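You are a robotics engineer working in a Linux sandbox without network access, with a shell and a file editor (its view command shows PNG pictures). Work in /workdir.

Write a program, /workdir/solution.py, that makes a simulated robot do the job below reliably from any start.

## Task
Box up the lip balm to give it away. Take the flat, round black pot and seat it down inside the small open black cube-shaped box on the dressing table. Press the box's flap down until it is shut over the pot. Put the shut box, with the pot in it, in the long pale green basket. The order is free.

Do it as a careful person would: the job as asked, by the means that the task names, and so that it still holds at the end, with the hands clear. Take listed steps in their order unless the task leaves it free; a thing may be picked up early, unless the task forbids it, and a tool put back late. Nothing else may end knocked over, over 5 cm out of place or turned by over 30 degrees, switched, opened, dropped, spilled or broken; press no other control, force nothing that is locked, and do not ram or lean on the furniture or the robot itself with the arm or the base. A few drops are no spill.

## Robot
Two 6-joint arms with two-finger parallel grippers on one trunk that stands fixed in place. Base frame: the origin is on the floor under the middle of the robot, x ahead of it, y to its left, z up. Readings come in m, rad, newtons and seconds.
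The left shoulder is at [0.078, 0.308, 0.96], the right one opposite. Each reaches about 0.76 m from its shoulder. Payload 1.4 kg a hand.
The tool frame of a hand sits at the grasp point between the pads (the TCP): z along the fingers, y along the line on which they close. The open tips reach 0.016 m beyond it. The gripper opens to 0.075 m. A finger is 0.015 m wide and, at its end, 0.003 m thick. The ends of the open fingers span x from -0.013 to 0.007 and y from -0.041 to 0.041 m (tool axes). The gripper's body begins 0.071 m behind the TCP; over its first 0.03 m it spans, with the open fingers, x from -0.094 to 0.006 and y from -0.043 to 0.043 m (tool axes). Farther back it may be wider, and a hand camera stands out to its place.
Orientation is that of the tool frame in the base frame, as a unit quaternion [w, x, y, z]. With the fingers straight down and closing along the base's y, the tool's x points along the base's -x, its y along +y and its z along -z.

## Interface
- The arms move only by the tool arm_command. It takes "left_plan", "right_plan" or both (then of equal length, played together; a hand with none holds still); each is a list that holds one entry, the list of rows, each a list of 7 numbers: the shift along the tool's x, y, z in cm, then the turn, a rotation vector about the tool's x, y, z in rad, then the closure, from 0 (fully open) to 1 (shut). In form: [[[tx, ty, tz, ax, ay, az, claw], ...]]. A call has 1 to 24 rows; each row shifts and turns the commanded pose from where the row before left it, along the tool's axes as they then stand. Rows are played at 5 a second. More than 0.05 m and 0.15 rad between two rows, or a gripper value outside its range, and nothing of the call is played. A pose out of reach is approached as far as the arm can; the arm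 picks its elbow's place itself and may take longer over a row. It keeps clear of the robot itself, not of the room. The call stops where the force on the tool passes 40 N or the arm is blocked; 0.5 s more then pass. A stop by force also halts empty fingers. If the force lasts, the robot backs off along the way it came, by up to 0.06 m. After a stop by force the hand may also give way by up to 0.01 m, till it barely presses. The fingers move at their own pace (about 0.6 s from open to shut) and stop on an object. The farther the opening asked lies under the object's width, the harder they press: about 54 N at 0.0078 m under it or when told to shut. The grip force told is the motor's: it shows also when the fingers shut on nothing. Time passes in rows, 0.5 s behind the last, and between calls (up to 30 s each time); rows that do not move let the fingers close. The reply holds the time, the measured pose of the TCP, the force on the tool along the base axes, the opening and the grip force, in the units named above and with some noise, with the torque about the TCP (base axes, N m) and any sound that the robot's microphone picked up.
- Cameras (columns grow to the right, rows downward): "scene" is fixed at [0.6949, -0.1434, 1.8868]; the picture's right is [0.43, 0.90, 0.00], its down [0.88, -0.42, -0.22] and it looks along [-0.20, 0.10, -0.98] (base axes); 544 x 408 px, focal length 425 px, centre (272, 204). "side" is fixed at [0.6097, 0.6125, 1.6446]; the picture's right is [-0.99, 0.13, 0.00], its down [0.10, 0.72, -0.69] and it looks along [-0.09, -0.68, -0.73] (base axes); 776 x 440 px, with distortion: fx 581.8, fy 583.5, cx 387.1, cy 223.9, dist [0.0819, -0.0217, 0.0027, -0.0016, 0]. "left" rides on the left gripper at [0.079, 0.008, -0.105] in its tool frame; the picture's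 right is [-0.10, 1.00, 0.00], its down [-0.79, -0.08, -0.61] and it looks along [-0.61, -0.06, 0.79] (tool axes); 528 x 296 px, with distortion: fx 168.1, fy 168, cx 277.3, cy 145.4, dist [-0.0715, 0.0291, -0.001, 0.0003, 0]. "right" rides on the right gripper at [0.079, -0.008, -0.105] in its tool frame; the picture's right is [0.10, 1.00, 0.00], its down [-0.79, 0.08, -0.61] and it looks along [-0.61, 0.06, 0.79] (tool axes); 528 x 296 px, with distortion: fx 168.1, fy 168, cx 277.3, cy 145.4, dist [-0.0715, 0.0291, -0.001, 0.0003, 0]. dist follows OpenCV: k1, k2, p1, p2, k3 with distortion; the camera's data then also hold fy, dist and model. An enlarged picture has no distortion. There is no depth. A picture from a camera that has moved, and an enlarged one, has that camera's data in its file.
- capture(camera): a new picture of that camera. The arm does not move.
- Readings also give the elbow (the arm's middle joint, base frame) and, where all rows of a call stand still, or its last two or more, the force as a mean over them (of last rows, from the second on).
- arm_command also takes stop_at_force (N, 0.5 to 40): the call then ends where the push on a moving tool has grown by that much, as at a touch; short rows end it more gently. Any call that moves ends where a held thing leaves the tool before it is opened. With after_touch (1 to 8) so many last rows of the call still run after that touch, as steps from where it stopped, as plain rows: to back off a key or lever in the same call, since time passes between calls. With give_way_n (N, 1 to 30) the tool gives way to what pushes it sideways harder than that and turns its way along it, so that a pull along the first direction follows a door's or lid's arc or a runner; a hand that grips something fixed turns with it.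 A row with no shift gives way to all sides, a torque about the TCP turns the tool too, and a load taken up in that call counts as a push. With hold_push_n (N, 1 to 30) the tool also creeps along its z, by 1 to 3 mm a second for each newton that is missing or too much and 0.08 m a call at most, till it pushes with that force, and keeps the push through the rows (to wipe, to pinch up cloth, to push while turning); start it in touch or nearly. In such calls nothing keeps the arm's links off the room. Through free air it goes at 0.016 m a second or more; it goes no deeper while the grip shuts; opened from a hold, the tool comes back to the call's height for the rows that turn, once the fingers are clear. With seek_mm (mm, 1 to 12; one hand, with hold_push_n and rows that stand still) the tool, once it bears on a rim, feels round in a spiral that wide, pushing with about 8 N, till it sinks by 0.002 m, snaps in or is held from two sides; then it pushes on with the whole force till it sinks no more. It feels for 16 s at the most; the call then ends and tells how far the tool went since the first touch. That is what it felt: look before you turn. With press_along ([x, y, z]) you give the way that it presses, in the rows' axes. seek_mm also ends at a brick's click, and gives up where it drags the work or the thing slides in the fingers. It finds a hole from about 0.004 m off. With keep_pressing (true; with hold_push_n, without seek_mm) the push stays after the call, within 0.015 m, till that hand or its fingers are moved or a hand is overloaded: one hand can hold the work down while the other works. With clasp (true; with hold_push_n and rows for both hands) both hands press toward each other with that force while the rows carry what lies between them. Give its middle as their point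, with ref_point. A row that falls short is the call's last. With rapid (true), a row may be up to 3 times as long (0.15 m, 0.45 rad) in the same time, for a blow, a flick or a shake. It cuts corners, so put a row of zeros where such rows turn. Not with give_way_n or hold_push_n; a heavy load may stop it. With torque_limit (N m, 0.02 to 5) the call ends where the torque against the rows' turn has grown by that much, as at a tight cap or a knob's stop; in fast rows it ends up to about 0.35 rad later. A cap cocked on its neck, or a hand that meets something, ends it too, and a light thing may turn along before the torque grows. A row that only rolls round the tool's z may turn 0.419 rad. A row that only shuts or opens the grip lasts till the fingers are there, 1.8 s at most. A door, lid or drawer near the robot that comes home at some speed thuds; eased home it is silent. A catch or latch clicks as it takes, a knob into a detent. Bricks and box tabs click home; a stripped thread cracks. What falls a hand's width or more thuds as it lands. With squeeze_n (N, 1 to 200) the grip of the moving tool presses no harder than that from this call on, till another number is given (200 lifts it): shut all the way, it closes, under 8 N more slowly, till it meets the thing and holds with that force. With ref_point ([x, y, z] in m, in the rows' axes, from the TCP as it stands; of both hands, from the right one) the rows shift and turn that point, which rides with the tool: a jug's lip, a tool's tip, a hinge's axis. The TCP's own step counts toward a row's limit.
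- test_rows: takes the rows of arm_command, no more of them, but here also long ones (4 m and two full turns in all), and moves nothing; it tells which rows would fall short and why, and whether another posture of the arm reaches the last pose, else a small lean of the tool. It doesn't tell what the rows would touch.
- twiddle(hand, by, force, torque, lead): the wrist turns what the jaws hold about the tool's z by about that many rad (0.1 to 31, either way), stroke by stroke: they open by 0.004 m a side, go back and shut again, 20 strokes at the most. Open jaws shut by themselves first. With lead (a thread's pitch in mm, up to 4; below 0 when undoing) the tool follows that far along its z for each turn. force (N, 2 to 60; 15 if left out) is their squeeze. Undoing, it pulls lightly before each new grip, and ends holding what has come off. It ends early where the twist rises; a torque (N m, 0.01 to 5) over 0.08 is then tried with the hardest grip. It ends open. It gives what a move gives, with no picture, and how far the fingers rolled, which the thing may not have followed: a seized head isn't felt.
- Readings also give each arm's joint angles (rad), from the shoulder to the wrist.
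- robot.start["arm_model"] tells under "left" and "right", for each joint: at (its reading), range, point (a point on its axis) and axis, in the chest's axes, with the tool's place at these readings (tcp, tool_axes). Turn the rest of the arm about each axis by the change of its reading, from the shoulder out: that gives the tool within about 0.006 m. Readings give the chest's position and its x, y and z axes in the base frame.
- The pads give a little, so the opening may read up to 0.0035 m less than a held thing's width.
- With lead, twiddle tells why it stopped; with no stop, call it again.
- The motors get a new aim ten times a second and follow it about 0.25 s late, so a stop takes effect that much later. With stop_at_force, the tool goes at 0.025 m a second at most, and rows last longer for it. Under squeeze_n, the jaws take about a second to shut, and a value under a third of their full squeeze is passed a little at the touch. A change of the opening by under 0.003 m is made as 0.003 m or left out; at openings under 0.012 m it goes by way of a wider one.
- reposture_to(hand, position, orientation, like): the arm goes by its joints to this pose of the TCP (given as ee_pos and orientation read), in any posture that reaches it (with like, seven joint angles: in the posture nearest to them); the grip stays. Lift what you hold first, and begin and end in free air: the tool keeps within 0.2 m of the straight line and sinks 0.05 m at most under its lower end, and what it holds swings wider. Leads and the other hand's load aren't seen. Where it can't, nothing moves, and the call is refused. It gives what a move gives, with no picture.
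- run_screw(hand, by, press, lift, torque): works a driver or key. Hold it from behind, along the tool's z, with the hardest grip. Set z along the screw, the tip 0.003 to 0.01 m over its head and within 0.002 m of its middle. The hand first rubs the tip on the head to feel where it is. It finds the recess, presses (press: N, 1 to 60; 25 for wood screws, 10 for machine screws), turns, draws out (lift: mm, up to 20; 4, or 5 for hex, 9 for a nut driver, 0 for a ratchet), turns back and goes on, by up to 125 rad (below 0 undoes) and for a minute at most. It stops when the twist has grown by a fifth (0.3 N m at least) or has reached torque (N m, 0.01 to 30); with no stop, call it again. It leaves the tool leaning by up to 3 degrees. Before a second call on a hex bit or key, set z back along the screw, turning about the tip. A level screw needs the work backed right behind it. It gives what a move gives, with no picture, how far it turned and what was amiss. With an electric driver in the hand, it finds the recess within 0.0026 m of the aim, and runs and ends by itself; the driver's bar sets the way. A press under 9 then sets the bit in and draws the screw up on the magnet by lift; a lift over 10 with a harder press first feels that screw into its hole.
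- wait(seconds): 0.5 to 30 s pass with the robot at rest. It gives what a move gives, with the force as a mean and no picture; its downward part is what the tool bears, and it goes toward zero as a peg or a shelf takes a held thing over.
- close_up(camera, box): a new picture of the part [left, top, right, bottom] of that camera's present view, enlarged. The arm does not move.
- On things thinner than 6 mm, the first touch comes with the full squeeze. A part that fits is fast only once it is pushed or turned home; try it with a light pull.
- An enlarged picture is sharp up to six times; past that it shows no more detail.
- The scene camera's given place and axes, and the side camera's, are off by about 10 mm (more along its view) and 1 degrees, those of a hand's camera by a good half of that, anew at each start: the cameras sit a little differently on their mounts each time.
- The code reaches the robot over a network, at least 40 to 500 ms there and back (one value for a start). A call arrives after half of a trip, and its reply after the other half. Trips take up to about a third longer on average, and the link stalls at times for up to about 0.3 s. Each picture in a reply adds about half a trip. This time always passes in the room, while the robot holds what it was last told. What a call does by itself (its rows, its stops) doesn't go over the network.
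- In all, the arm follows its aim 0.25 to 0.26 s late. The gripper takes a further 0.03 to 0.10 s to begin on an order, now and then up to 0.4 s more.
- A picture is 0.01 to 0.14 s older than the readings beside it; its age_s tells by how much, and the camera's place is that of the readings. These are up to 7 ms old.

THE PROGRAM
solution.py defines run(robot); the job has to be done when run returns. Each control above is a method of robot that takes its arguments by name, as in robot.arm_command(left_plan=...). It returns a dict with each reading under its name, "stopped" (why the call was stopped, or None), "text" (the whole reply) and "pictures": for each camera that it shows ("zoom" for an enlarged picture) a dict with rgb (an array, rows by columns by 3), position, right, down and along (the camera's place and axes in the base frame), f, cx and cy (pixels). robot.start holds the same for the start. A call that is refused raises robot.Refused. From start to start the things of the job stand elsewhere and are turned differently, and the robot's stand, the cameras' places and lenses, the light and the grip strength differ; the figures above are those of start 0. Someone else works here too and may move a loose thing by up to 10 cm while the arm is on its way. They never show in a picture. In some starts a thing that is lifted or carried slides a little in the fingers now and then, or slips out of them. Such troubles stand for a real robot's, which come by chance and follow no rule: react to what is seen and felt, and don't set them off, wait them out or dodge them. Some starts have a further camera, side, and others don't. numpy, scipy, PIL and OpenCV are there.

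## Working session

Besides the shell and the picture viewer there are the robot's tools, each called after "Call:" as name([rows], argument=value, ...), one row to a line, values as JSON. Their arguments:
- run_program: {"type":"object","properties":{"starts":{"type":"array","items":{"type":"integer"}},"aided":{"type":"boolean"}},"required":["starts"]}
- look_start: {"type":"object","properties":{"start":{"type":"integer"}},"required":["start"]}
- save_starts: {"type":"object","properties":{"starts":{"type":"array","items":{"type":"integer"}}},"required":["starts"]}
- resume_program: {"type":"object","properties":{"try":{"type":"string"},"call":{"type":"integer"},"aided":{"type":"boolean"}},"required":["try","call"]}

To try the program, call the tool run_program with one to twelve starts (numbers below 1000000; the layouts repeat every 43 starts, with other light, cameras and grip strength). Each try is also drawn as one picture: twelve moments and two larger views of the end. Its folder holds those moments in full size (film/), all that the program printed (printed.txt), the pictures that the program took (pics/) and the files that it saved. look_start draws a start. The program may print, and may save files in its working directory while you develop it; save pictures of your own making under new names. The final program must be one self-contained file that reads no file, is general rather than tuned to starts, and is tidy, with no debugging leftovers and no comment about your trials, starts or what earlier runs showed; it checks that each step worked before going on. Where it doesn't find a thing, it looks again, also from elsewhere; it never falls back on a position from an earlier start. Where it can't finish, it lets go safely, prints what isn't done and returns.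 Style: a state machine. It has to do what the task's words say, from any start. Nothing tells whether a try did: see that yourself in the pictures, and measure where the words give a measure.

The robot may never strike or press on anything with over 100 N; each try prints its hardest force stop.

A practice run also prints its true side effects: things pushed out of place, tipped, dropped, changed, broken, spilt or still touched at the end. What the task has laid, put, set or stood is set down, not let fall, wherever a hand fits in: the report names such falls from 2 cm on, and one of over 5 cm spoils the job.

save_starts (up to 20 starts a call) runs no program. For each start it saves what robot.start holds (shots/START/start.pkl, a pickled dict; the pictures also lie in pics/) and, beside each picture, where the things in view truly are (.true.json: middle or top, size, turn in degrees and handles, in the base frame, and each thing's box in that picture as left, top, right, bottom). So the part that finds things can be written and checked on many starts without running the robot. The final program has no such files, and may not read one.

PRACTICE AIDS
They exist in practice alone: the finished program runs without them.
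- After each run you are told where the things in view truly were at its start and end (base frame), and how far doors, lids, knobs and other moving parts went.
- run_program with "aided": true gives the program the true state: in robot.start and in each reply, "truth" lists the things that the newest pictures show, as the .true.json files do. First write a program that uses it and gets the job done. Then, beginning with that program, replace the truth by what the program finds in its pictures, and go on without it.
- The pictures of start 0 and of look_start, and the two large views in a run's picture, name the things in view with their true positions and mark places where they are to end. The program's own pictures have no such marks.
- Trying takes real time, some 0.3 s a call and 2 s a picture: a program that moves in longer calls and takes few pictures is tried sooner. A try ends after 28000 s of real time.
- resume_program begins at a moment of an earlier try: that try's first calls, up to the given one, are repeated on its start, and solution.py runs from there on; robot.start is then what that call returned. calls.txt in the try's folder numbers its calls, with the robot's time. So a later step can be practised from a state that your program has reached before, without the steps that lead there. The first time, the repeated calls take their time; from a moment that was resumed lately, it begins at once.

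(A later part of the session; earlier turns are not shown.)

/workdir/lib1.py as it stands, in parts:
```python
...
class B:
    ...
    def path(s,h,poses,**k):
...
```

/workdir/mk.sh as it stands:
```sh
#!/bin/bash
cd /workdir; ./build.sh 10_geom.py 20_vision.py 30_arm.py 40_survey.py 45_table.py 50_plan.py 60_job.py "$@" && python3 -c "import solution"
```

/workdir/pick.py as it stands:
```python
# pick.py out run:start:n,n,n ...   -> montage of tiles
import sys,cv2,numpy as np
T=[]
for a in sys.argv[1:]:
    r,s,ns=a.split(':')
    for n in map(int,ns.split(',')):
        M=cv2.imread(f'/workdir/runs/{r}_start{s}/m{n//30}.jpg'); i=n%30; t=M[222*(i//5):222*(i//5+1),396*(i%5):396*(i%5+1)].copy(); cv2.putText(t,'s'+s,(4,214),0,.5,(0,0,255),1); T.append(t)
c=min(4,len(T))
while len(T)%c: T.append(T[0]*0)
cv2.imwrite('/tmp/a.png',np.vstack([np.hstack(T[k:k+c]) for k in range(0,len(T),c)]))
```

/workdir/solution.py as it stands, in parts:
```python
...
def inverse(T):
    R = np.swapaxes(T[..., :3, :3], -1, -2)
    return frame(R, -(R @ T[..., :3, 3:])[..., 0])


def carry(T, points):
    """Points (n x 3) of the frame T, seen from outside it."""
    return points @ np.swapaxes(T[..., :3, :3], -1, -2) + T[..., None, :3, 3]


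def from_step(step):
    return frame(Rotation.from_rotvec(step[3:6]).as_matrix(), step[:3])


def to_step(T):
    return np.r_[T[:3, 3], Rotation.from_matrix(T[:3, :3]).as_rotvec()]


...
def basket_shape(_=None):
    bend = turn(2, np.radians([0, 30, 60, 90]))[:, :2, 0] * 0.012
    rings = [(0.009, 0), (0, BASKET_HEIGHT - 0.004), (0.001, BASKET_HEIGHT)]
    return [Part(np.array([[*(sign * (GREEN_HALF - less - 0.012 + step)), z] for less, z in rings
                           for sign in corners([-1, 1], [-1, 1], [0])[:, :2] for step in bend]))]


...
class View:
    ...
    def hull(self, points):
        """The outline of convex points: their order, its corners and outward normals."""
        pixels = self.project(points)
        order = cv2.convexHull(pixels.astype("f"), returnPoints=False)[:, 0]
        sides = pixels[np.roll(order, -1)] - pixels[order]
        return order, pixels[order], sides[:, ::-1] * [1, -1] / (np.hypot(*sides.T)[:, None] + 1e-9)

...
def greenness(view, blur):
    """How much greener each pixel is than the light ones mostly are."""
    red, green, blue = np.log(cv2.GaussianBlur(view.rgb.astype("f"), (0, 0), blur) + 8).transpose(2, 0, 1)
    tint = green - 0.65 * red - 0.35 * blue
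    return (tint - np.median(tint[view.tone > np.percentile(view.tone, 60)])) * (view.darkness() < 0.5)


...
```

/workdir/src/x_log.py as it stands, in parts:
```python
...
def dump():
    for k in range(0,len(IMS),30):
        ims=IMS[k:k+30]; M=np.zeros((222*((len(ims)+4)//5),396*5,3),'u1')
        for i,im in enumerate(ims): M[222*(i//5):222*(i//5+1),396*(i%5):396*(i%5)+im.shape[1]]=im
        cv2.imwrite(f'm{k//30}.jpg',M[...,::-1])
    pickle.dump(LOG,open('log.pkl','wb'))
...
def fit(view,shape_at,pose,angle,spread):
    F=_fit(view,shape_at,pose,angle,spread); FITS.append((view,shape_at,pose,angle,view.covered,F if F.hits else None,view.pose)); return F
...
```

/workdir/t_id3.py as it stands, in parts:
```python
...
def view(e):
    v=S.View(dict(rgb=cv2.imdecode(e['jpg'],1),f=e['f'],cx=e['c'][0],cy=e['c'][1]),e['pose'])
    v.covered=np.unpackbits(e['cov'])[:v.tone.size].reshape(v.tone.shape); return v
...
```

```bash
cd /workdir && python3 pick.py 020:37:28,33,36,45,38,39,47,48 020:32:40 020:36:40,48 020:33:42; sed -n '215,330p' runs/020_start37/out.txt | grep -v "filled\|settle\|miss" | cut -c1-230 | head -90
```

```text
SURVEY t=452 real=435 
    #79 scene 0.25 0.13 0.15 0.40 0.32 0.34 0.12 hits 48 fl 105 sd [ 4.5  2.1 10.9]
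    #80 scene 0.91 0.92 0.92 0.90 0.98 0.90 0.19 hits 182 fl 8 sd [0.6 0.6 2.6]
  pot None box (array([ 547.9, -168.8,  750. ]), -55, 0, False) packed True shut True | pot=([0.535, -0.156, 0.763], -120.0, 0) box=([0.536, -0.154, 0.77], -144.0, 0) flap=-0.0
CHOOSE t=452 real=438 
DELIVER t=452 real=439 right 2.9 w=0.0432
    #81 r basket 0.51 hits 76 fl 0 sd [0.9 0.5 0.8]
    #82 r box 0.96 hits 147 fl 2 sd [0.2 0.6 0.5]
  take box p40 sw21 tip [ 0.  0. 32.]
    #83 r box 0.85 hits 149 fl -2 sd [0.3 0.5 0.2]
    #84 r box 1.09 hits 172 fl -2 sd [0.2 0.4 0.2]
      grip moved hand [ 0.  -0.2 -0.9]
    #85 held 1.00 1.00 0.99 0.72 1.00 1.01 0.38 1.07 hits 141 fl -0 sd [0.3 0.4 0.1]
      slid [-0.2  1.9 -0.5  0.9  0.3  0.5] tip [ 0.  -2.5 30. ] pitch 38 w 42.6 pot=([0.533, -0.156, 0.79], -120.0, 1) box=([0.533, -0.154, 0.797], -144.0, 1) flap=0.0
   says ['stopped in row 8 (right hand): the held thing left the tool; the commanded pose is now the measured one']
  !! Slipped in deliver: the right arm was stopped: stopped in row 8 (right hand): the held thing left the tool; the commanded pose is now the measured one
RECOVER t=489 real=465 
SURVEY t=489 real=465 
    #86 scene 0.09 0.11 0.09 0.26 0.35 0.33 0.16 hits 56 fl -0 sd [1.7 3.2 7.8]
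    #87 scene 0.92 0.93 0.96 0.93 1.00 0.95 0.18 hits 187 fl 7 sd [0.7 0.5 2.5]
    #88 scene - - - - - - - 
  pot None box (array([ 595.4, -200.4,  750. ]), -56, 0, False) packed True shut True | pot=([0.584, -0.187, 0.763], -121.0, 0) box=([0.583, -0.185, 0.77], -146.0, 0) flap=-0.0
GET_BEARINGS t=495 real=475 
    #89 r box 1.22 hits 149 fl 1 sd [0.2 0.8 0.7]
    #90 l box 0.99 hits 128 fl -1 sd [1.2 0.3 0.5]
SURVEY t=526 real=495 
    #91 scene 0.23 0.11 0.16 0.36 0.33 0.33 0.17 hits 43 fl 105 sd [3.2 1.5 7.7]
    #92 scene 0.92 0.93 0.96 0.93 1.00 0.94 0.20 hits 187 fl 7 sd [0.7 0.5 2.4]
  pot None box (array([ 595.4, -200.4,  750. ]), -56, 0, False) packed True shut True | pot=([0.584, -0.187, 0.763], -121.0, 0) box=([0.583, -0.185, 0.77], -146.0, 0) flap=-0.0
CHOOSE t=526 real=499 
DELIVER t=526 real=500 right 3.2 w=0.0432
    #93 r basket 0.46 hits 69 fl 0 sd [0.6 0.5 0.6]
    #94 r basket 0.78 hits 100 fl 0 sd [0.6 0.5 0.5]
    #95 r box 1.24 hits 179 fl 2 sd [0.2 0.7 0.5]
  take box p55 sw24 tip [ 0.  8. 32.]
    #96 r box 1.05 hits 177 fl -2 sd [0.2 0.3 0.1]
    #97 r box 0.86 hits 125 fl 0 sd [0.3 0.4 0.1]
      grip moved hand [ 1.5 -0.   1.3]
    #98 held 0.72 0.28 0.34 0.32 0.72 0.69 0.74 0.51 hits 99 fl 0 sd [0.5 0.5 0.2]
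      slid [ 2.5 -2.7 -1.6 -7.4 -1.7 -6. ] tip [-2.5  8.1 35.7] pitch 63 w 42.9 pot=([0.583, -0.187, 0.789], -117.0, 1) box=([0.582, -0.186, 0.796], -146.0, 1) flap=0.0
   says ['stopped in row 19 (right hand): the held thing left the tool; the commanded pose is now the measured one']
  !! Slipped in deliver: the right arm was stopped: stopped in row 19 (right hand): the held thing left the tool; the commanded pose is now the measured one
RECOVER t=568 real=542 
SURVEY t=568 real=542 
    #99 scene 0.18 0.16 0.15 0.38 0.34 0.34 0.19 hits 46 fl 105 sd [3.4 1.7 8.2]
    #100 scene 0.61 0.71 0.75 0.69 0.78 0.74 0.24 hits 131 fl -1 sd [0.8 0.7 3.1]
    #101 scene - - - - - - - 
  pot None box None packed True shut True | pot=([0.662, -0.257, 0.77], -121.0, 90) box=([0.659, -0.254, 0.771], 89.0, 90) flap=0.0
SEARCH t=576 real=552 
    #102 scene 0.71 0.77 0.74 0.60 0.84 0.96 0.23 hits 190 fl 3 sd [1.9 0.6 1.9]
    #103 scene - - - - - - - 
  pot None box (array([ 661.5, -249.4,  750. ]), 59, 0, False) packed True shut True | pot=([0.662, -0.257, 0.77], -121.0, 90) box=([0.659, -0.254, 0.771], 89.0, 90) flap=0.0
GET_BEARINGS t=576 real=556 
    #104 r box 0.98 hits 129 fl -2 sd [0.8 0.3 0.8]
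    #105 l box 1.02 hits 116 fl 0 sd [0.4 2.3 0.7]
SURVEY t=613 real=581 
    #106 scene 0.11 0.12 0.13 0.33 0.34 0.34 0.12 hits 55 fl -2 sd [ 2.2  4.4 10.7]
    #107 scene 0.59 0.69 0.75 0.65 0.78 0.74 0.23 hits 131 fl -1 sd [0.8 0.7 3.1]
    #108 scene 0.67 0.68 0.64 0.67 0.79 0.73 0.29 hits 132 fl -1 sd [0.8 0.7 3. ]
  pot None box (array([ 671.6, -269.9,  750. ]), -31, 105, array([50.1, 30.5, 31.3, 26.4])) packed True shut False | pot=([0.662, -0.257, 0.77], -121.0, 90) box=([0.659, -0.254, 0.771], 89.0, 90) flap=0.0
GET_BEARINGS t=613 real=586 
    #109 r box 0.94 0.91 0.84 0.83 0.68 0.66 0.68 0.93 0.83 0.90 0.64 0.61 0.60 0.62 0.94 0.97 0.75 0.88 0.95 0.77 0.51 1.08 1.05 0.88 0.71 0.82 0.88 0.88 hits 122 fl 3 sd [1.1 0.3 1.2]
    #110 l box 0.96 0.86 0.81 0.58 0.33 0.58 0.50 0.95 1.00 0.87 0.57 0.58 0.57 0.57 0.94 0.87 0.37 0.39 0.52 0.82 0.77 0.99 0.97 0.74 0.78 0.87 0.69 0.69 hits 112 fl 1 sd [0.7 2.6 0.8]
    #111 l box 0.81 0.61 0.58 0.47 0.53 0.26 0.56 0.88 0.57 0.57 0.56 0.59 0.59 0.61 0.84 0.56 0.46 0.65 0.65 0.64 0.63 0.82 0.73 0.53 0.60 0.65 0.54 0.45 hits 107 fl -2 sd [1.3 1.5 0.4]
SURVEY t=658 real=621 
    #112 scene 0.41 0.34 0.48 0.39 0.43 0.32 0.18 hits 79 fl -1 sd [2.3 2.  6.5]
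    #113 scene 0.78 0.73 0.89 0.78 0.78 0.73 0.18 hits 161 fl 0 sd [0.8 0.7 3.1]
  pot None box (array([ 671.8, -270. ,  750. ]), 149, 1, array([44.8, 38.9, 39.2, 36.3])) packed True shut False | pot=([0.662, -0.257, 0.77], -121.0, 90) box=([0.659, -0.254, 0.771], 89.0, 90) flap=0.0
CHOOSE t=658 real=626 
SHUT_FLAP t=658 real=626 right 0.0 w=None
    #114 r box 0.99 0.92 0.84 0.69 0.58 0.58 0.58 hits 144 fl 4 sd [0.2 0.4 0.5]
    #115 r box 0.94 hits 162 fl 1 sd [0.4 0.3 0.4]
      dip 6.0 lead 21 [-14.8   2.2  44.2] False
      dip 6.0 lead 25 [-14.2   2.6  43.8] False
      dip 6.0 lead 33 [-14.3   2.5  43.6] False
      dip 6.0 lead 40 [-14.6   2.9  43.3] False
    #116 r box 1.01 0.90 0.82 0.62 0.60 0.55 0.56 hits 169 fl 1 sd [0.4 0.3 0.3]
SURVEY t=689 real=653 
    #117 scene 0.10 0.10 0.16 0.22 0.34 0.33 0.16 hits 55 fl -2 sd [1.8 3.6 8.6]
    #118 scene 0.67 0.69 0.65 0.70 0.78 0.73 0.22 hits 131 fl -1 sd [0.8 0.7 3. ]
  pot None box (array([ 673. , -269.5,  750. ]), -30, 105, array([49.1, 29.9, 31.7, 25.6])) packed True shut False | pot=([0.664, -0.257, 0.77], -119.0, 90) box=([0.661, -0.254, 0.771], 85.0, 90) flap=0.0
CHOOSE t=696 real=665 
SHUT_FLAP t=696 real=668 right 1.1 w=None
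    #119 r box 0.95 0.92 0.88 0.71 0.60 0.58 0.60 hits 139 fl 4 sd [0.2 0.4 0.5]
    #120 r box 0.95 hits 166 fl 1 sd [0.4 0.3 0.3]
      dip 6.0 lead 21 [-13.8  -0.9  43.2] False
      dip 6.0 lead 27 [-13.8  -0.7  43. ] False
      dip 6.0 lead 33 [-12.6   0.1  42.6] False
```

View /tmp/a.png

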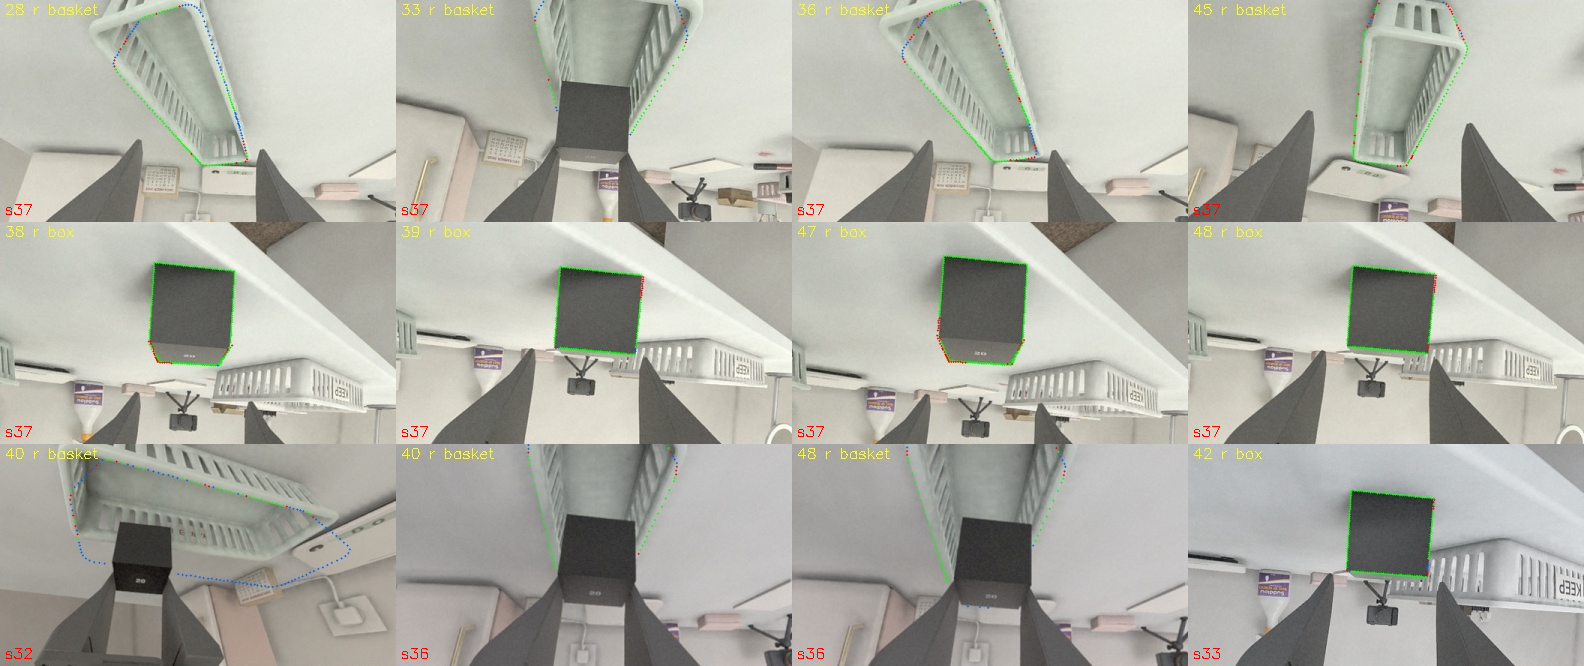

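```bash
cd /workdir && ./mk.sh && sed -n 1,12p src/x_log.py >/dev/null; cat > t_bk.py <<'EOF'
import sys,solution as S,ds,numpy as np,re,pickle,cv2
from multiprocessing import Pool
import t_id3 as T
np.set_printoptions(precision=1,suppress=True,linewidth=200)
def prep(v):
    v.tone, v.light = np.clip(120 - 1600 * S.greenness(v, 1.5), 20, 140).astype("f"), 125
def best(e):
    """reference: many starts"""
    v=T.view(e); prep(v); g=e['guess'][0][0]; rng=np.random.default_rng(0); B=S.NO_FIT
    for k in range(60):
        s=(g if k<40 or not B.hits else B.pose)@S.from_step(rng.normal(size=6)*[.012,.008,.008,.01,.01,.03]*(1 if k<40 else .4))
        F=S.fit(v,S.basket_shape,s,0,[.02]*3+[.03,.03,.1,1e-4])
        if F.hits*F.share>B.hits*B.share: B=F
    return B.pose,B.hits,B.share
def load():
    E=[]
    for e in ds.load(S,'0[12][0-9]_*'):
        if e['tag'][2:]=='basket' and e['run']>'016': del e['view']; E.append(e)
    return E
if __name__=='__main__':
    E=load(); R=Pool(2).map(best,E); pickle.dump((E,R),open('/tmp/bk.pkl','wb'))
    for e,r in zip(E,R):
        d=S.to_step(S.inverse(r[0])@e['fit'][0])[:3]*1000
        if abs(d).max()>6 or r[2]<.6: print(e['run'],e['n'],e['fit'][3],'%.2f'%e['fit'][4],r[1],'%.2f'%r[2],d)
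    print(len(E))
EOF
export OMP_NUM_THREADS=1 OPENBLAS_NUM_THREADS=1; time python3 t_bk.py; cat > /tmp/d.py <<'EOF'
import sys; sys.path.insert(0,'/workdir')
import solution as S,numpy as np,cv2,t_id3 as T,pickle,t_bk
E,R=pickle.load(open('/tmp/bk.pkl','rb')); ims=[]
for e,r in zip(E,R):
    if (e['run'],e['n']) in [('020_start37',28),('020_start37',33),('020_start32',40),('020_start36',40),('020_start37',93),('020_start37',45)]:
        v=T.view(e); t_bk.prep(v); im=cv2.cvtColor((v.tone*1.8).astype('u1'),cv2.COLOR_GRAY2BGR)
        for P,c in((e['guess'][0][0],(0,0,255)),(r[0],(0,255,0))): cv2.polylines(im,[v.hull(S.carry(P,S.basket_shape()[0].points))[1].astype('i4')],True,c)
        ims.append(im)
cv2.imwrite('/tmp/a.png',np.vstack([np.hstack(ims[:3]),np.hstack(ims[3:])]))
EOF
python3 /tmp/d.py
```

```text
017_start7 47 74 0.49 88 0.99 [92.   2.6  2.2]
017_start7 48 46 0.31 94 0.95 [73.7 -3.1 -2.6]
017_start7 49 72 0.52 94 0.94 [59.9 -0.3 -0.3]
018_start10 37 91 0.63 116 0.87 [-14.5  -1.5  -1.9]
018_start11 40 91 0.79 106 0.94 [ 8.6 -2.1 -6.6]
018_start14 48 85 0.57 85 0.73 [12.3 -4.4  7.8]
018_start14 52 42 0.61 47 0.96 [13.7 -0.   0.1]
019_start27 37 71 0.57 99 1.00 [34.8  3.1 -7.7]
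019_start27 42 44 0.76 53 0.98 [21.2 -0.4 -3.9]
019_start28 35 100 0.83 109 0.97 [ 9.7  1.5 -1.8]
020_start20 31 90 0.71 94 0.79 [-11.8   0.2   0.5]
020_start20 36 76 0.55 80 0.59 [21.   6.4  4.1]
020_start32 35 74 0.61 105 0.98 [ 28.   -8.5 -17.8]
020_start32 40 23 0.17 100 0.92 [ 11.8 -14.6  23.3]
020_start32 43 70 0.64 100 1.00 [ 25.5  -9.3 -19.4]
020_start36 35 93 0.76 102 0.90 [-12.6  -2.8  -2.8]
020_start36 40 36 0.75 40 1.00 [-12.3   0.5  -0.5]
020_start36 43 78 0.56 92 0.83 [-27.1  -4.2  -4.7]
020_start36 48 36 0.75 40 1.00 [-21.7  -0.7  -0.1]
020_start36 52 78 0.52 106 0.93 [-21.9   2.5  -2.9]
020_start37 28 84 0.56 88 0.74 [31.  -9.4 -9.8]
020_start37 33 34 0.62 41 0.91 [14.6  0.5 -0.2]
020_start37 81 76 0.51 88 0.73 [ 34.1 -10.4 -10.9]
020_start37 93 69 0.46 90 0.75 [26.4 -4.8 -4.4]
97
real	0m44.116s
user	1m19.632s
sys	0m0.976s
```

View /tmp/a.png

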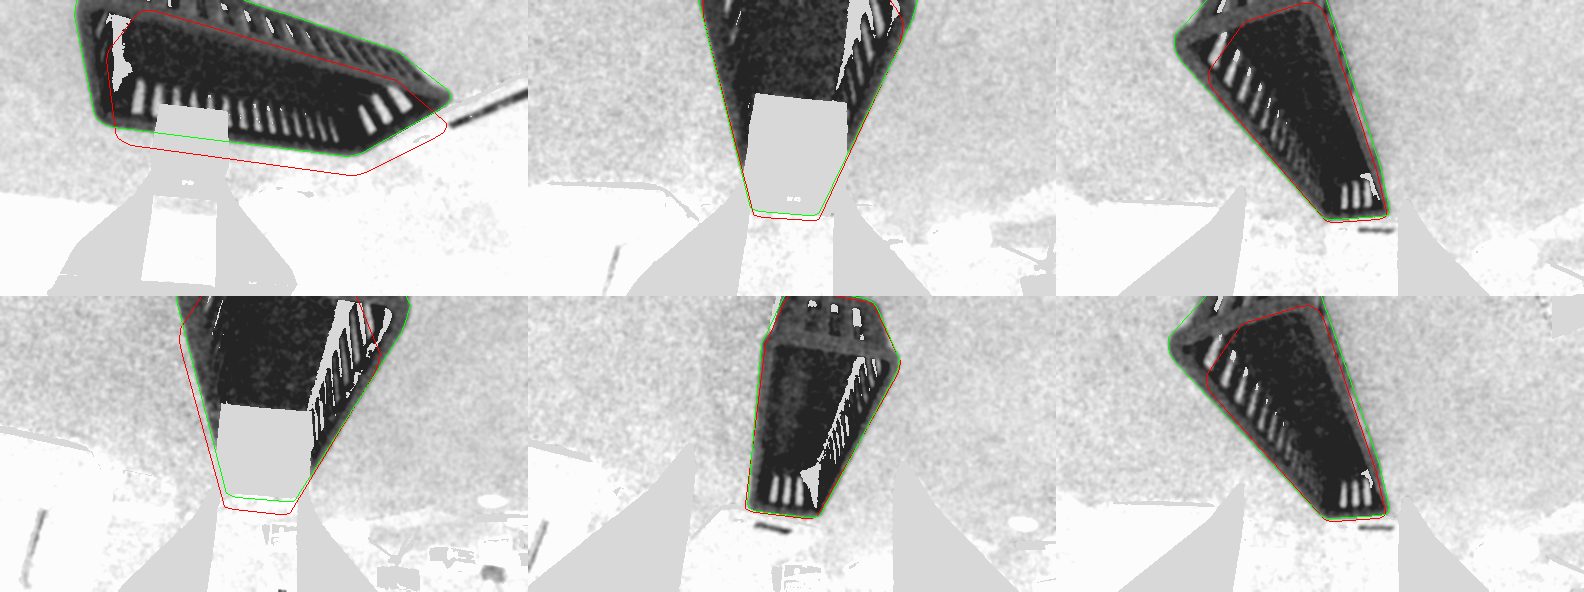

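```bash
cd /workdir && wc -l src/*.py && cat src/10_geom.py src/20_vision.py
```

```text
   191 src/10_geom.py
   185 src/20_vision.py
   229 src/30_arm.py
    87 src/40_survey.py
   168 src/45_table.py
   241 src/50_plan.py
   487 src/60_job.py
    21 src/x_dev.py
    75 src/x_exp1.py
    51 src/x_exp2.py
    42 src/x_exp3.py
    16 src/x_exp4.py
    96 src/x_log.py
    34 src/x_util.py
  1923 total
"""Box up the lip balm: pot into the box, flap shut, box into the green basket.

The scene camera gives a map of the table. Each hand camera ties its arm to that
map at the thing to be handled. A planner picks the hand, the grip and the way,
and a state machine (class Job) runs the steps and checks each one.
Poses are 4 x 4 matrices; lengths are in metres and angles in radians.
"""
from collections import namedtuple
from contextlib import suppress
from functools import partial
from itertools import compress

import cv2
import numpy as np
from scipy.ndimage import map_coordinates
from scipy.spatial.transform import Rotation

TABLE = 0.75
POT_RADIUS, POT_HEIGHT = 0.0185, 0.027
BOX_HALF, BOX_HEIGHT, FLAP_LENGTH = 0.0216, 0.0416, 0.0435
POT_WIDTH, BOX_WIDTH, WALL_WIDTH = 2 * POT_RADIUS, 2 * BOX_HALF, 0.001
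FLAP_OPEN = np.radians(105)
BASKET_HEIGHT, BASKET_FLOOR = 0.056, 0.002
GREEN_HALF, WHITE_HALF = np.array([0.1275, 0.0415]), np.array([0.128, 0.088])
FULL_OPENING = 0.075


class Trouble(Exception):
    """A step did not work out; the job is surveyed anew."""


class Unseen(Trouble):
    """A picture does not show the thing sought."""


class Slipped(Trouble):
    """The load has left the fingers."""


# ------------------------------------------------------------------ geometry

def turn(axis, angle):
    """Rotation matrices about axis 0, 1 or 2, for any array of angles."""
    angle = np.asarray(angle, float)
    i, j = (axis + 1) % 3, (axis + 2) % 3
    R = np.zeros(angle.shape + (3, 3))
    R[..., axis, axis] = 1
    R[..., i, i] = R[..., j, j] = np.cos(angle)
    R[..., j, i], R[..., i, j] = np.sin(angle), -np.sin(angle)
    return R


def frame(R, p):
    p = np.asarray(p, float)
    T = np.zeros(np.broadcast_shapes(R.shape[:-2], p.shape[:-1]) + (4, 4))
    T[..., :3, :3], T[..., :3, 3], T[..., 3, 3] = R, p, 1
    return T


def upright(x, y, z, yaw):
    return frame(turn(2, yaw), np.stack(np.broadcast_arrays(x, y, z), -1))


def moved(T, shift):
    return frame(T[..., :3, :3], T[..., :3, 3] + shift)


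def raised(T, height):
    return moved(T, [0, 0, height])


def inverse(T):
    R = np.swapaxes(T[..., :3, :3], -1, -2)
    return frame(R, -(R @ T[..., :3, 3:])[..., 0])


def carry(T, points):
    """Points (n x 3) of the frame T, seen from outside it."""
    return points @ np.swapaxes(T[..., :3, :3], -1, -2) + T[..., None, :3, 3]


def from_step(step):
    return frame(Rotation.from_rotvec(step[3:6]).as_matrix(), step[:3])


def to_step(T):
    return np.r_[T[:3, 3], Rotation.from_matrix(T[:3, :3]).as_rotvec()]


def yaw_of(T):
    return np.arctan2(T[..., 1, 0], T[..., 0, 0])


def tilt_of(T):
    return np.arccos(np.clip(T[..., 2, 2], -1, 1))


def wrap(angle, period=2 * np.pi):
    return (angle + period / 2) % period - period / 2


def tool_axes(heading, pitch):
    """Fingers leaning from straight down toward `heading`, closing level."""
    return turn(2, heading) @ turn(1, -np.asarray(pitch)) @ np.diag([-1.0, 1, -1])


def straight(start, end, step=0.01):
    """Poses along the straight line after `start`, up to `end`."""
    change = to_step(inverse(start) @ end)
    count = int(max(np.linalg.norm(change[:3]) / step, np.linalg.norm(change[3:]) / 0.07)) + 1
    return np.array([start @ from_step(change * (i + 1) / count) for i in range(count)])


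def grid(*axes):
    return [a.ravel() for a in np.meshgrid(*axes, indexing="ij")]


def corners(x, y, z):
    return np.stack(grid(x, y, z), 1).astype(float)


def slopes(function, x, step=1e-5):
    """A function's value at x and its Jacobian there."""
    value = function(x)
    return value, np.stack([(function(x + d) - value) / step for d in np.eye(len(x)) * step], 1)


# -------------------------------------------------------------------- shapes
# A shape is a list of convex parts. Glossy faces look pale when seen at a glancing angle,
# so flat parts have a normal and round ones an axis. The box's hinge lies on its +x side.

Part = namedtuple("Part", "points normal axis", defaults=[None, None])
UP = np.array([0, 0, 1.0])
QUARTERS = upright(0, 0, 0, np.arange(4) * np.pi / 2)
HINGE = np.array([0.0211, 0, BOX_HEIGHT])
# Sections of a finger: z, front x, back x, inner and outer y beyond half the opening.
FINGER = np.array([[16, 6.6, -4, 0.1, 2.8], [13, 6.8, -8.5, 0, 3.3], [-11, 6.8, -27.2, 0.4, 7.5],
                   [-38, 7.1, -54.1, 2.7, 18.5], [-62, 7.1, -94, 2.7, 28]]) / 1000
FINGERTIP = np.array([0.0068, 0, 0.016])


def flap_axes(angle):
    """From the hinge along the flap, and out of its outer face."""
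    return (np.array([-np.cos(angle), 0, np.sin(angle)]),
            np.array([np.sin(angle), 0, np.cos(angle)]))


def box_shape(angle):
    sides = [-BOX_HALF, BOX_HALF]
    wall = corners([BOX_HALF], sides, [0, BOX_HEIGHT - 0.0005])
    parts = [Part(wall @ R.T, R[:, 0]) for R in turn(2, np.arange(4) * np.pi / 2)]
    parts.append(Part(corners(sides, sides, [BOX_HEIGHT - 0.0005])))
    along, out = flap_axes(angle)
    flap = HINGE + corners([-0.001, FLAP_LENGTH], sides, [-0.0004, 0.0004]) @ np.array(
        [along, [0, 1, 0], out])
    return parts + [Part(flap, out), Part(flap, -out)]


def pot_shape(_=None):
    rim = turn(2, np.arange(40) * np.pi / 20)[:, :, 0]
    rings = [(0.0018, 0), (0.0006, 0.0012), (0, 0.017), (0, POT_HEIGHT - 0.0012), (0.001, POT_HEIGHT)]
    rings = [rim * (POT_RADIUS - less) + z * UP for less, z in rings]
    return [Part(np.vstack(rings), axis=UP), Part(np.vstack(rings[-2:]))]


def basket_shape(_=None):
    bend = turn(2, np.radians([0, 30, 60, 90]))[:, :2, 0] * 0.012
    rings = [(0.009, 0), (0, BASKET_HEIGHT - 0.004), (0.001, BASKET_HEIGHT)]
    return [Part(np.array([[*(sign * (GREEN_HALF - less - 0.012 + step)), z] for less, z in rings
                           for sign in corners([-1, 1], [-1, 1], [0])[:, :2] for step in bend]))]


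def finger_sections(opening, side):
    return np.array([corners([front, back], [side * (opening / 2 + inner), side * (opening / 2 + outer)], [z])
                     for z, front, back, inner, outer in FINGER])


def finger_shape(opening, roots=False):
    spans = [(0, 3), (2, 4), (3, 5)][:3 if roots else 2]
    return [Part(np.vstack(finger_sections(opening, side)[a:b])) for side in (-1, 1) for a, b in spans]


def gripper_shape(opening):
    body = Part(corners([-0.094, 0.004], [-0.05, 0.05], [-0.09, -0.056]))
    return finger_shape(opening, roots=True) + [body]


def placed(T, shape):
    return [Part(carry(T, part.points)) for part in shape]


# -------------------------------------------------------------------- vision

Fit = namedtuple("Fit", "pose angle doubt hits share flap", defaults=[0])
NO_FIT = Fit(None, 0, None, 0, 0)
DARK_FACING = 0.45


def camera_pose(picture):
    axes = np.array([picture["right"], picture["down"], picture["along"]]).T
    return frame(Rotation.from_matrix(axes).as_matrix(), picture["position"])


def painted(size, polygons):
    mask = np.zeros(size, "u1")
    for polygon in polygons:
        cv2.fillConvexPoly(mask, np.round(polygon * 8).astype("i4"), 1, shift=3)
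    return mask


class View:
    """A picture without distortion, in which the things sought are dark."""

    def __init__(self, picture, pose):
        self.rgb, self.pose = picture["rgb"], pose
        self.f, self.centre = picture["f"], np.array([picture["cx"], picture["cy"]]) - 0.5
        self.tone = cv2.GaussianBlur(self.rgb.astype("f").mean(2), (0, 0), 0.6)
        self.light = np.percentile(self.tone, 75)
        self.covered = np.zeros(self.tone.shape, "u1")

    def project(self, points):
        local = (points - self.pose[:3, 3]) @ self.pose[:3, :3]
        return self.centre + self.f * local[..., :2] / np.maximum(local[..., 2:], 0.01)

    def on_level(self, pixels, z):
        """Where the rays through these pixels meet the level z."""
        flat = (np.asarray(pixels, float) - self.centre) / self.f
        rays = flat @ self.pose[:3, :2].T + self.pose[:3, 2]
        return self.pose[:3, 3] + rays * (z - self.pose[2, 3]) / rays[..., 2:]

    def sample(self, image, pixels, outside=np.nan):
        pixels = pixels.astype("f")
        return cv2.remap(image, pixels[..., 0], pixels[..., 1], cv2.INTER_LINEAR, borderValue=outside)

    def hull(self, points):
        """The outline of convex points: their order, its corners and outward normals."""
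        pixels = self.project(points)
        order = cv2.convexHull(pixels.astype("f"), returnPoints=False)[:, 0]
        sides = pixels[np.roll(order, -1)] - pixels[order]
        return order, pixels[order], sides[:, ::-1] * [1, -1] / (np.hypot(*sides.T)[:, None] + 1e-9)

    def mask(self, parts):
        return painted(self.tone.shape, [self.hull(part.points)[1] for part in parts])

    def cover(self, parts, margin):
        """Leave out of account where these parts lie in the picture."""
        self.covered |= cv2.dilate(self.mask(parts), np.ones((2 * margin + 1,) * 2, "u1"))

    def darkness(self):
        return np.clip((0.5 - self.tone / self.light) / 0.2, 0, 1).astype("f")

    def shades(self, points):
        """How light the picture is at those of the points that show; the table is about 1."""
        pixels = self.project(points)[None]
        return self.sample(self.tone, pixels, 0)[self.sample(self.covered, pixels, 1) == 0] / self.light


def facing(part, eye):
    """How squarely a part faces an eye: 1 for full on, 0 for edge on."""
    sight = eye - part.points.mean(0)
    sight = sight / np.linalg.norm(sight)
    if part.axis is not None:
        return np.linalg.norm(np.cross(part.axis, sight))
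    return 1 if part.normal is None else part.normal @ sight


def outline(view, shape, pose):
    """Points on the shape's free outline, as weights of its corners; their normals; and how many of
    them should show. A glancing part may look dark or pale, so its inner or its outer edge shows."""
    eye = carry(inverse(pose), view.pose[None, :3, 3])[0]
    points = carry(pose, np.vstack([part.points for part in shape]))
    firsts = np.cumsum([0] + [len(part.points) for part in shape])
    seen = [(first, facing(part, eye) > DARK_FACING, *view.hull(points[first:last]))
            for part, first, last in zip(shape, firsts, firsts[1:]) if facing(part, eye) > 0.1]
    weights, normals, due = [], [], 0
    for first, sure, order, hull, out in seen:
        lengths = np.hypot(*(np.roll(hull, -1, 0) - hull).T)
        ends = np.cumsum(lengths)
        run = np.arange(2, ends[-1], max(3, ends[-1] / 150))
        side = np.searchsorted(ends, run)
        left = ((ends[side] - run) / lengths[side])[:, None]
        own = np.eye(len(points))[first + order]
        weight = left * own[side] + (1 - left) * np.roll(own, -1, 0)[side]
        beyond = view.project(weight @ points) + 3.5 * out[side]
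        free = view.sample(view.covered, beyond[None], 1)[0] == 0
        for other, dark, _, other_hull, other_out in seen:
            if other != first:
                clear = ((beyond[:, None] - other_hull) * other_out).sum(2).max(1) > 2.5
                free, sure = (free & clear, sure) if dark else (free, sure & clear)
        weights.append(weight[free])
        normals.append(out[side][free])
        due += (free.sum() + (free & sure).sum()) / 2
    return np.vstack(weights), np.vstack(normals), due


def find_edges(view, pixels, normals, reach):
    """How far along each normal the picture turns from dark to light, and whether it does."""
    steps = np.arange(-reach - 5, reach + 5.01, 0.5)
    rays = pixels[:, None] + normals[:, None] * steps[:, None]
    sideways = (normals[:, ::-1] * [1, -1])[:, None]
    profile = sum(view.sample(view.tone, rays + k * sideways) for k in (-1, 0, 1)) / 3
    i = np.arange(10, len(steps) - 10)
    rise = np.nan_to_num((profile[:, i + 2] - profile[:, i - 2]) / (profile[:, i - 5] + 25), nan=-1)
    best = i[(rise * np.exp(-0.5 * (steps[i] / reach) ** 2)).argmax(1)]
    window = np.nan_to_num(np.take_along_axis(profile, best[:, None] + np.arange(-9, 10), 1))
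    dark, light = window[:, :3].mean(1), window[:, -3:].mean(1)
    lit = (window[:, 3:-3] - dark[:, None]) / np.maximum(light - dark, 1)[:, None]
    fine = 3 - (lit.sum(1) - (lit[:, 0] + lit[:, -1]) / 2) / 2
    return steps[best] + fine + 0.25, (light > 1.4 * dark + 8) & (abs(fine) < 1) & (window.min(1) > 0)


def match(view, shape, pose, spread, scales=(1,)):
    """Slide the shape over the picture to where it is dark inside and light around."""
    dark = np.clip(np.log(0.6 * view.light / (view.tone + 1)) / 2, 0, 1)
    dark = np.where(view.covered, 0.4, dark).astype("f")
    eye, best = view.pose[:3, 3], (-np.inf, pose)
    sure = [facing(part, carry(inverse(pose), eye[None])[0]) > DARK_FACING for part in shape]
    for scale in scales:
        trial = moved(pose, (pose[:3, 3] - eye) * (scale - 1))
        hulls = [np.clip(view.hull(part.points)[1], -500, 1300) for part in placed(trial, shape)]
        low = np.vstack(hulls).min(0).astype(int) - 10
        size = np.vstack(hulls).max(0).astype(int) + 11 - low
        whole = painted(size[::-1], [hull - low for hull in hulls])
        inside = painted(size[::-1], [hull - low for hull in compress(hulls, sure)])
        around = cv2.dilate(whole, np.ones((15, 15), "u1")) - whole
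        pattern = inside / max(inside.sum(), 1) - around / around.sum()
        pixel = max((trial[:3, 3] - eye) @ view.pose[:3, 2], 0.03) / view.f
        reach = int(3 * spread / pixel)
        window = cv2.warpAffine(dark, np.c_[np.eye(2), reach - low], (size + 2 * reach).tolist(), borderValue=0.4)
        scores = cv2.matchTemplate(window, pattern.astype("f"), cv2.TM_CCORR)
        shifts = (np.indices(scores.shape)[::-1].transpose(1, 2, 0) - reach) * pixel
        scores = scores - 0.03 * (shifts ** 2).sum(2) / spread ** 2
        peak = np.unravel_index(scores.argmax(), scores.shape)
        if scores[peak] > best[0]:
            best = scores[peak], moved(trial, view.pose[:3, :2] @ shifts[peak])
    return best


def fit(view, shape_at, pose, angle, spread):
    """Lay a shape's outline on the picture's edges. `spread` tells how freely the pose
    (shift and turn in its own axes) and the shape's one free measure may change."""
    spread, x = np.array(spread, float), np.zeros(7)
    shape = shape_at(angle)
    rest = np.vstack([part.points for part in shape])

    def pixels_at(x):
        points = rest if x[6] == 0 else np.vstack([part.points for part in shape_at(angle + x[6])])
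        return view.project(carry(pose @ from_step(x), weights @ points))

    for reach in (10, 5, 2.5, 2.5):
        weights, normals, due = outline(view, shape_at(angle + x[6]), pose @ from_step(x))
        if len(weights) < 12:
            return NO_FIT
        start = pixels_at(x)
        offsets, clear = find_edges(view, start, normals, reach)
        for scale in (reach, reach / 2, reach / 4, reach / 5):
            miss, J = slopes(lambda x: ((pixels_at(x) - start) * normals).sum(1) - offsets, x)
            trust = clear / (1 + (miss / scale) ** 2) ** 2
            certainty = J.T * trust @ J + np.diag(spread ** -2)
            x = x - np.linalg.solve(certainty, J.T @ (trust * miss) + x / spread ** 2)
    hits = int((clear & (abs(miss) < 0.9)).sum())
    return Fit(pose @ from_step(x), angle + x[6], np.linalg.inv(certainty)[:6, :6], hits, hits / due)


def close_up(robot, camera, pose, point, span):
    """A view about `span` high around a point, by a camera at `pose`."""
    lens = robot.start["pictures"][camera]
    size = np.array(lens["rgb"].shape[1::-1])
    local = carry(inverse(pose), np.array([point]))[0]
    local[2] = max(local[2], 0.03)
    half = size / 2 * np.clip(span * lens["f"] / local[2] / size[1], 1 / 6, 0.98)
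    middle = np.clip([lens["cx"], lens["cy"]] + lens["f"] * local[:2] / local[2], half, size - half)
    box = [int(v) for v in np.r_[middle - half, middle + half]]
    return View(robot.close_up(camera=camera, box=box)["pictures"]["zoom"], pose)
```

```bash
cd /workdir && cat src/45_table.py
```

```text
class Thing:
    """A thing on the map. Its frame lies in the middle of its base."""

    angle, span, freedom = 0.0, 0.09, (0.1, 1e-4)
    spread = np.array([0.0015, 0.0015, 0, 0, 0, 0.02])
    # While it is in doubt which way it faces: how well each quarter turn fits the pictures so far.
    votes = None

    def __init__(self, pose, doubt=0):
        self.pose, self.spread = pose, np.maximum(self.spread, np.array([1, 1, 0, 0, 0, 4]) * doubt)

    @property
    def place(self):
        return self.pose[:3, 3]

    def fit(self, view, pose, angle, spread, tilt=0.05):
        """Find the thing in a view, within about `spread` of a guess."""
        scales = (0.9, 0.95, 1, 1.05, 1.1) if spread > 0.012 else (1,)
        pose = match(view, self.shape_at(angle), pose, spread, scales)[1]
        return fit(view, self.shape_at, pose, angle, [2 * spread] * 3 + [tilt, tilt, *self.freedom])


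class Pot(Thing):
    name, height, top, shape_at, freedom = "pot", POT_HEIGHT, POT_HEIGHT, staticmethod(pot_shape), (1e-4, 1e-4)
    spread, squeeze, pivots = np.array([0.0015, 0.0015, 0, 0, 0, 10]), 22, ()

    def blocks(self):
        return [block(self.pose, [-POT_RADIUS, -POT_RADIUS, 0], [POT_RADIUS, POT_RADIUS, POT_HEIGHT])]


class Box(Thing):
    name, height, top, shape_at, freedom = "box", 0.06, BOX_HEIGHT, staticmethod(box_shape), (0.1, 0.06)
    # The card keeps a dent from a firm grip, and in a light one the box may pivot.
    angle, span, squeeze, pivots = FLAP_OPEN, 0.115, 7.5, (-0.15, 0.15, -0.3, 0.3)

    def blocks(self):
        return box_blocks(self.pose, self.angle)

    def fit(self, view, pose, angle, spread, tilt=0.05):
        """Also tells how much dark the flap accounts for. Seen edge on, it does not show, so the top
        must agree too: shut, it is plain with a white label in its middle; open, it is a black hole."""
        found = super().fit(view, pose, angle, spread, tilt)
        if found.hits == 0:
            return found
        whole, body = (view.mask(placed(found.pose, box_shape(a))) for a in (found.angle, 0))
        dark = np.clip((0.57 - view.tone / view.light) / 0.2, -1, 1)
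        found = found._replace(flap=dark[whole > (body | view.covered)].sum() / max(body.sum(), 1))
        top, middle = (view.shades(carry(found.pose, square(half, BOX_HEIGHT))) for half in (0.018, 0.006))
        if len(middle) < 200:
            return found
        darkest, median, lightest = np.percentile(top, [10, 50, 75])
        label = np.percentile(middle, 97) > max(0.33, 2.2 * median)
        eye = carry(inverse(found.pose), view.pose[None, :3, 3])[0]
        from_behind = facing(box_shape(found.angle)[-2], eye) > 0.3
        if darkest < 0.05 and not label if found.angle < 0.3 else label and not from_behind:
            return NO_FIT
        return found._replace(share=found.share + 0.3 * (label and lightest < 1.5 * darkest + 0.05))

    @staticmethod
    def filled(view, pose):
        """Whether a view from above shows the pot's lid in the black of the open box; None if it cannot tell."""
        lid = carry(pose, square(0.008, POT_HEIGHT))
        shades = view.shades(lid)
        if facing(Part(lid, UP), view.pose[:3, 3]) < 0.8 or not len(shades) or 0.05 < np.median(shades) < 0.09:
            return None
        return np.median(shades) > 0.05


class Basket(Thing):
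    name, height, shape_at, span = "basket", 0.08, staticmethod(basket_shape), 0.22
    spread = np.array([0.006, 0.006, 0, 0, 0, 0.04])

    def fit(self, view, pose, angle, spread, tilt=0.05):
        view.tone, view.light = np.clip(120 - 1600 * greenness(view, 1.5), 20, 140).astype("f"), 125
        return super().fit(view, pose, angle, spread, tilt)

    def holds(self, place):
        return beyond_rim(self.pose, GREEN_HALF, place) < 0


def square(half, z):
    return corners(*[np.linspace(-half, half, 17)] * 2, [z])


def block(pose, low, high):
    return inverse(pose), (np.array(high) + low) / 2, (np.array(high) - low) / 2


def box_blocks(pose, angle, hollow=False):
    """The box's flap, and its body or just its side walls, as blocks to keep clear of."""
    along, out = flap_axes(angle)
    flap = frame(np.array([along, [0, -1, 0], out]).T, HINGE)
    spans = [(-0.035, WALL_WIDTH - BOX_HALF), (BOX_HALF - WALL_WIDTH, 0.035)] if hollow else [(-BOX_HALF, BOX_HALF)]
    return [block(pose @ flap, [0, -BOX_HALF, -0.002], [FLAP_LENGTH, BOX_HALF, 0.001])] + [
        block(pose, [-BOX_HALF, low, 0], [BOX_HALF, high, BOX_HEIGHT]) for low, high in spans]


def beyond_rim(pose, half, points):
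    """How far points lie outside a basket's rim, seen from above."""
    local = abs((points[..., :2] - pose[:2, 3]) @ pose[:2, :2]) - half
    return np.maximum(local[..., 0], local[..., 1])


class Table:
    """The table with its baskets and clutter, as the scene camera shows them."""

    def __init__(self, view):
        self.inward = table_top(view)
        score, pose = find_white_basket(view, self.inward > 0)
        self.others = [(pose, WHITE_HALF)] if score > 1 else []
        rough = from_above(view, roughness(view) + 9 * view.darkness(), TABLE + 0.01) > 2.5
        self.rough = rough & (self.inward > 0.02) | (from_above(view, np.ones_like(view.tone), TABLE) < 0.5)
        self.basket = self.clutter = None

    @property
    def baskets(self):
        return self.others + ([(self.basket.pose, GREEN_HALF)] if self.basket else [])

    def mark_clutter(self, things):
        """Whatever else shows on the table, besides the baskets and these things."""
        rough = self.rough
        for pose, half in self.baskets:
            rough = rough & (beyond_rim(pose, half, CELLS) > 0.03)
        for thing in things:
            rough = rough & (np.linalg.norm(CELLS - thing.place[:2], axis=-1) > 0.07)
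        self.clutter = distances(cv2.morphologyEx(rough.astype("u1"), cv2.MORPH_OPEN, np.ones((2, 2))))

    def floor_at(self, place):
        inside = any(beyond_rim(pose, half, place) < 0 for pose, half in self.baskets)
        return TABLE + BASKET_FLOOR * inside

    def free_around(self, places):
        """How much bare table there is around places."""
        rims = [beyond_rim(pose, half, places) for pose, half in self.baskets]
        return np.min([look_up(self.inward, places), look_up(self.clutter, places), *rims], 0)

    def gaps(self, points, blocks):
        """How near sets of points (..., n, 3) come to the table, each basket and each block."""
        height = points[..., 2] - TABLE
        gaps = [np.minimum(np.maximum(height, -0.01 - look_up(self.inward, points)),
                           np.maximum(height - 0.02, look_up(self.clutter, points)))]
        for pose, half in self.baskets:
            out = beyond_rim(pose, half, points)
            wall = 0.011 - 0.005 * np.minimum(height / BASKET_HEIGHT, 1)
            gaps.append(np.maximum(np.maximum(out, -out - wall), height - BASKET_HEIGHT))
        for back, middle, half in blocks:
            local = abs(points @ back[:3, :3].T + back[:3, 3] - middle) - half
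            gaps.append(np.maximum(np.maximum(local[..., 0], local[..., 1]), local[..., 2]))
        return np.stack([gap.min(-1) for gap in gaps], -1)

    def walls_between(self, eye, place):
        """The walls that lie between an eye and a place in a basket."""
        walls = []
        for pose, half in self.baskets:
            for side, (out, along) in zip(pose @ QUARTERS, [half, half[::-1]] * 2):
                if beyond_rim(pose, half, place) < 0 and carry(inverse(side), eye[None])[0, 0] > out:
                    walls.append(Part(carry(side, corners([out - 0.009, out], [-along, along], [0, BASKET_HEIGHT]))))
        return walls

    def hidden(self, cameras, place):
        """How much of a small thing is behind a basket's wall or out of view, for each of these cameras."""
        points = place + corners([-0.017, 0.017], [-0.017, 0.017], [0.003, 0.018])
        x, y, z = carry(inverse(cameras), points).T
        rays = points[:, None] + (cameras[:, None, None, :3, 3] - points[:, None]) * np.linspace(0, 1, 40)[:, None]
        walled = self.gaps(rays, [])[..., 1:].min(-1, initial=1) < 0.003
        return (walled | ((abs(x) > 1.3 * z) | (abs(y) > 0.82 * z)).T).mean(1)
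```

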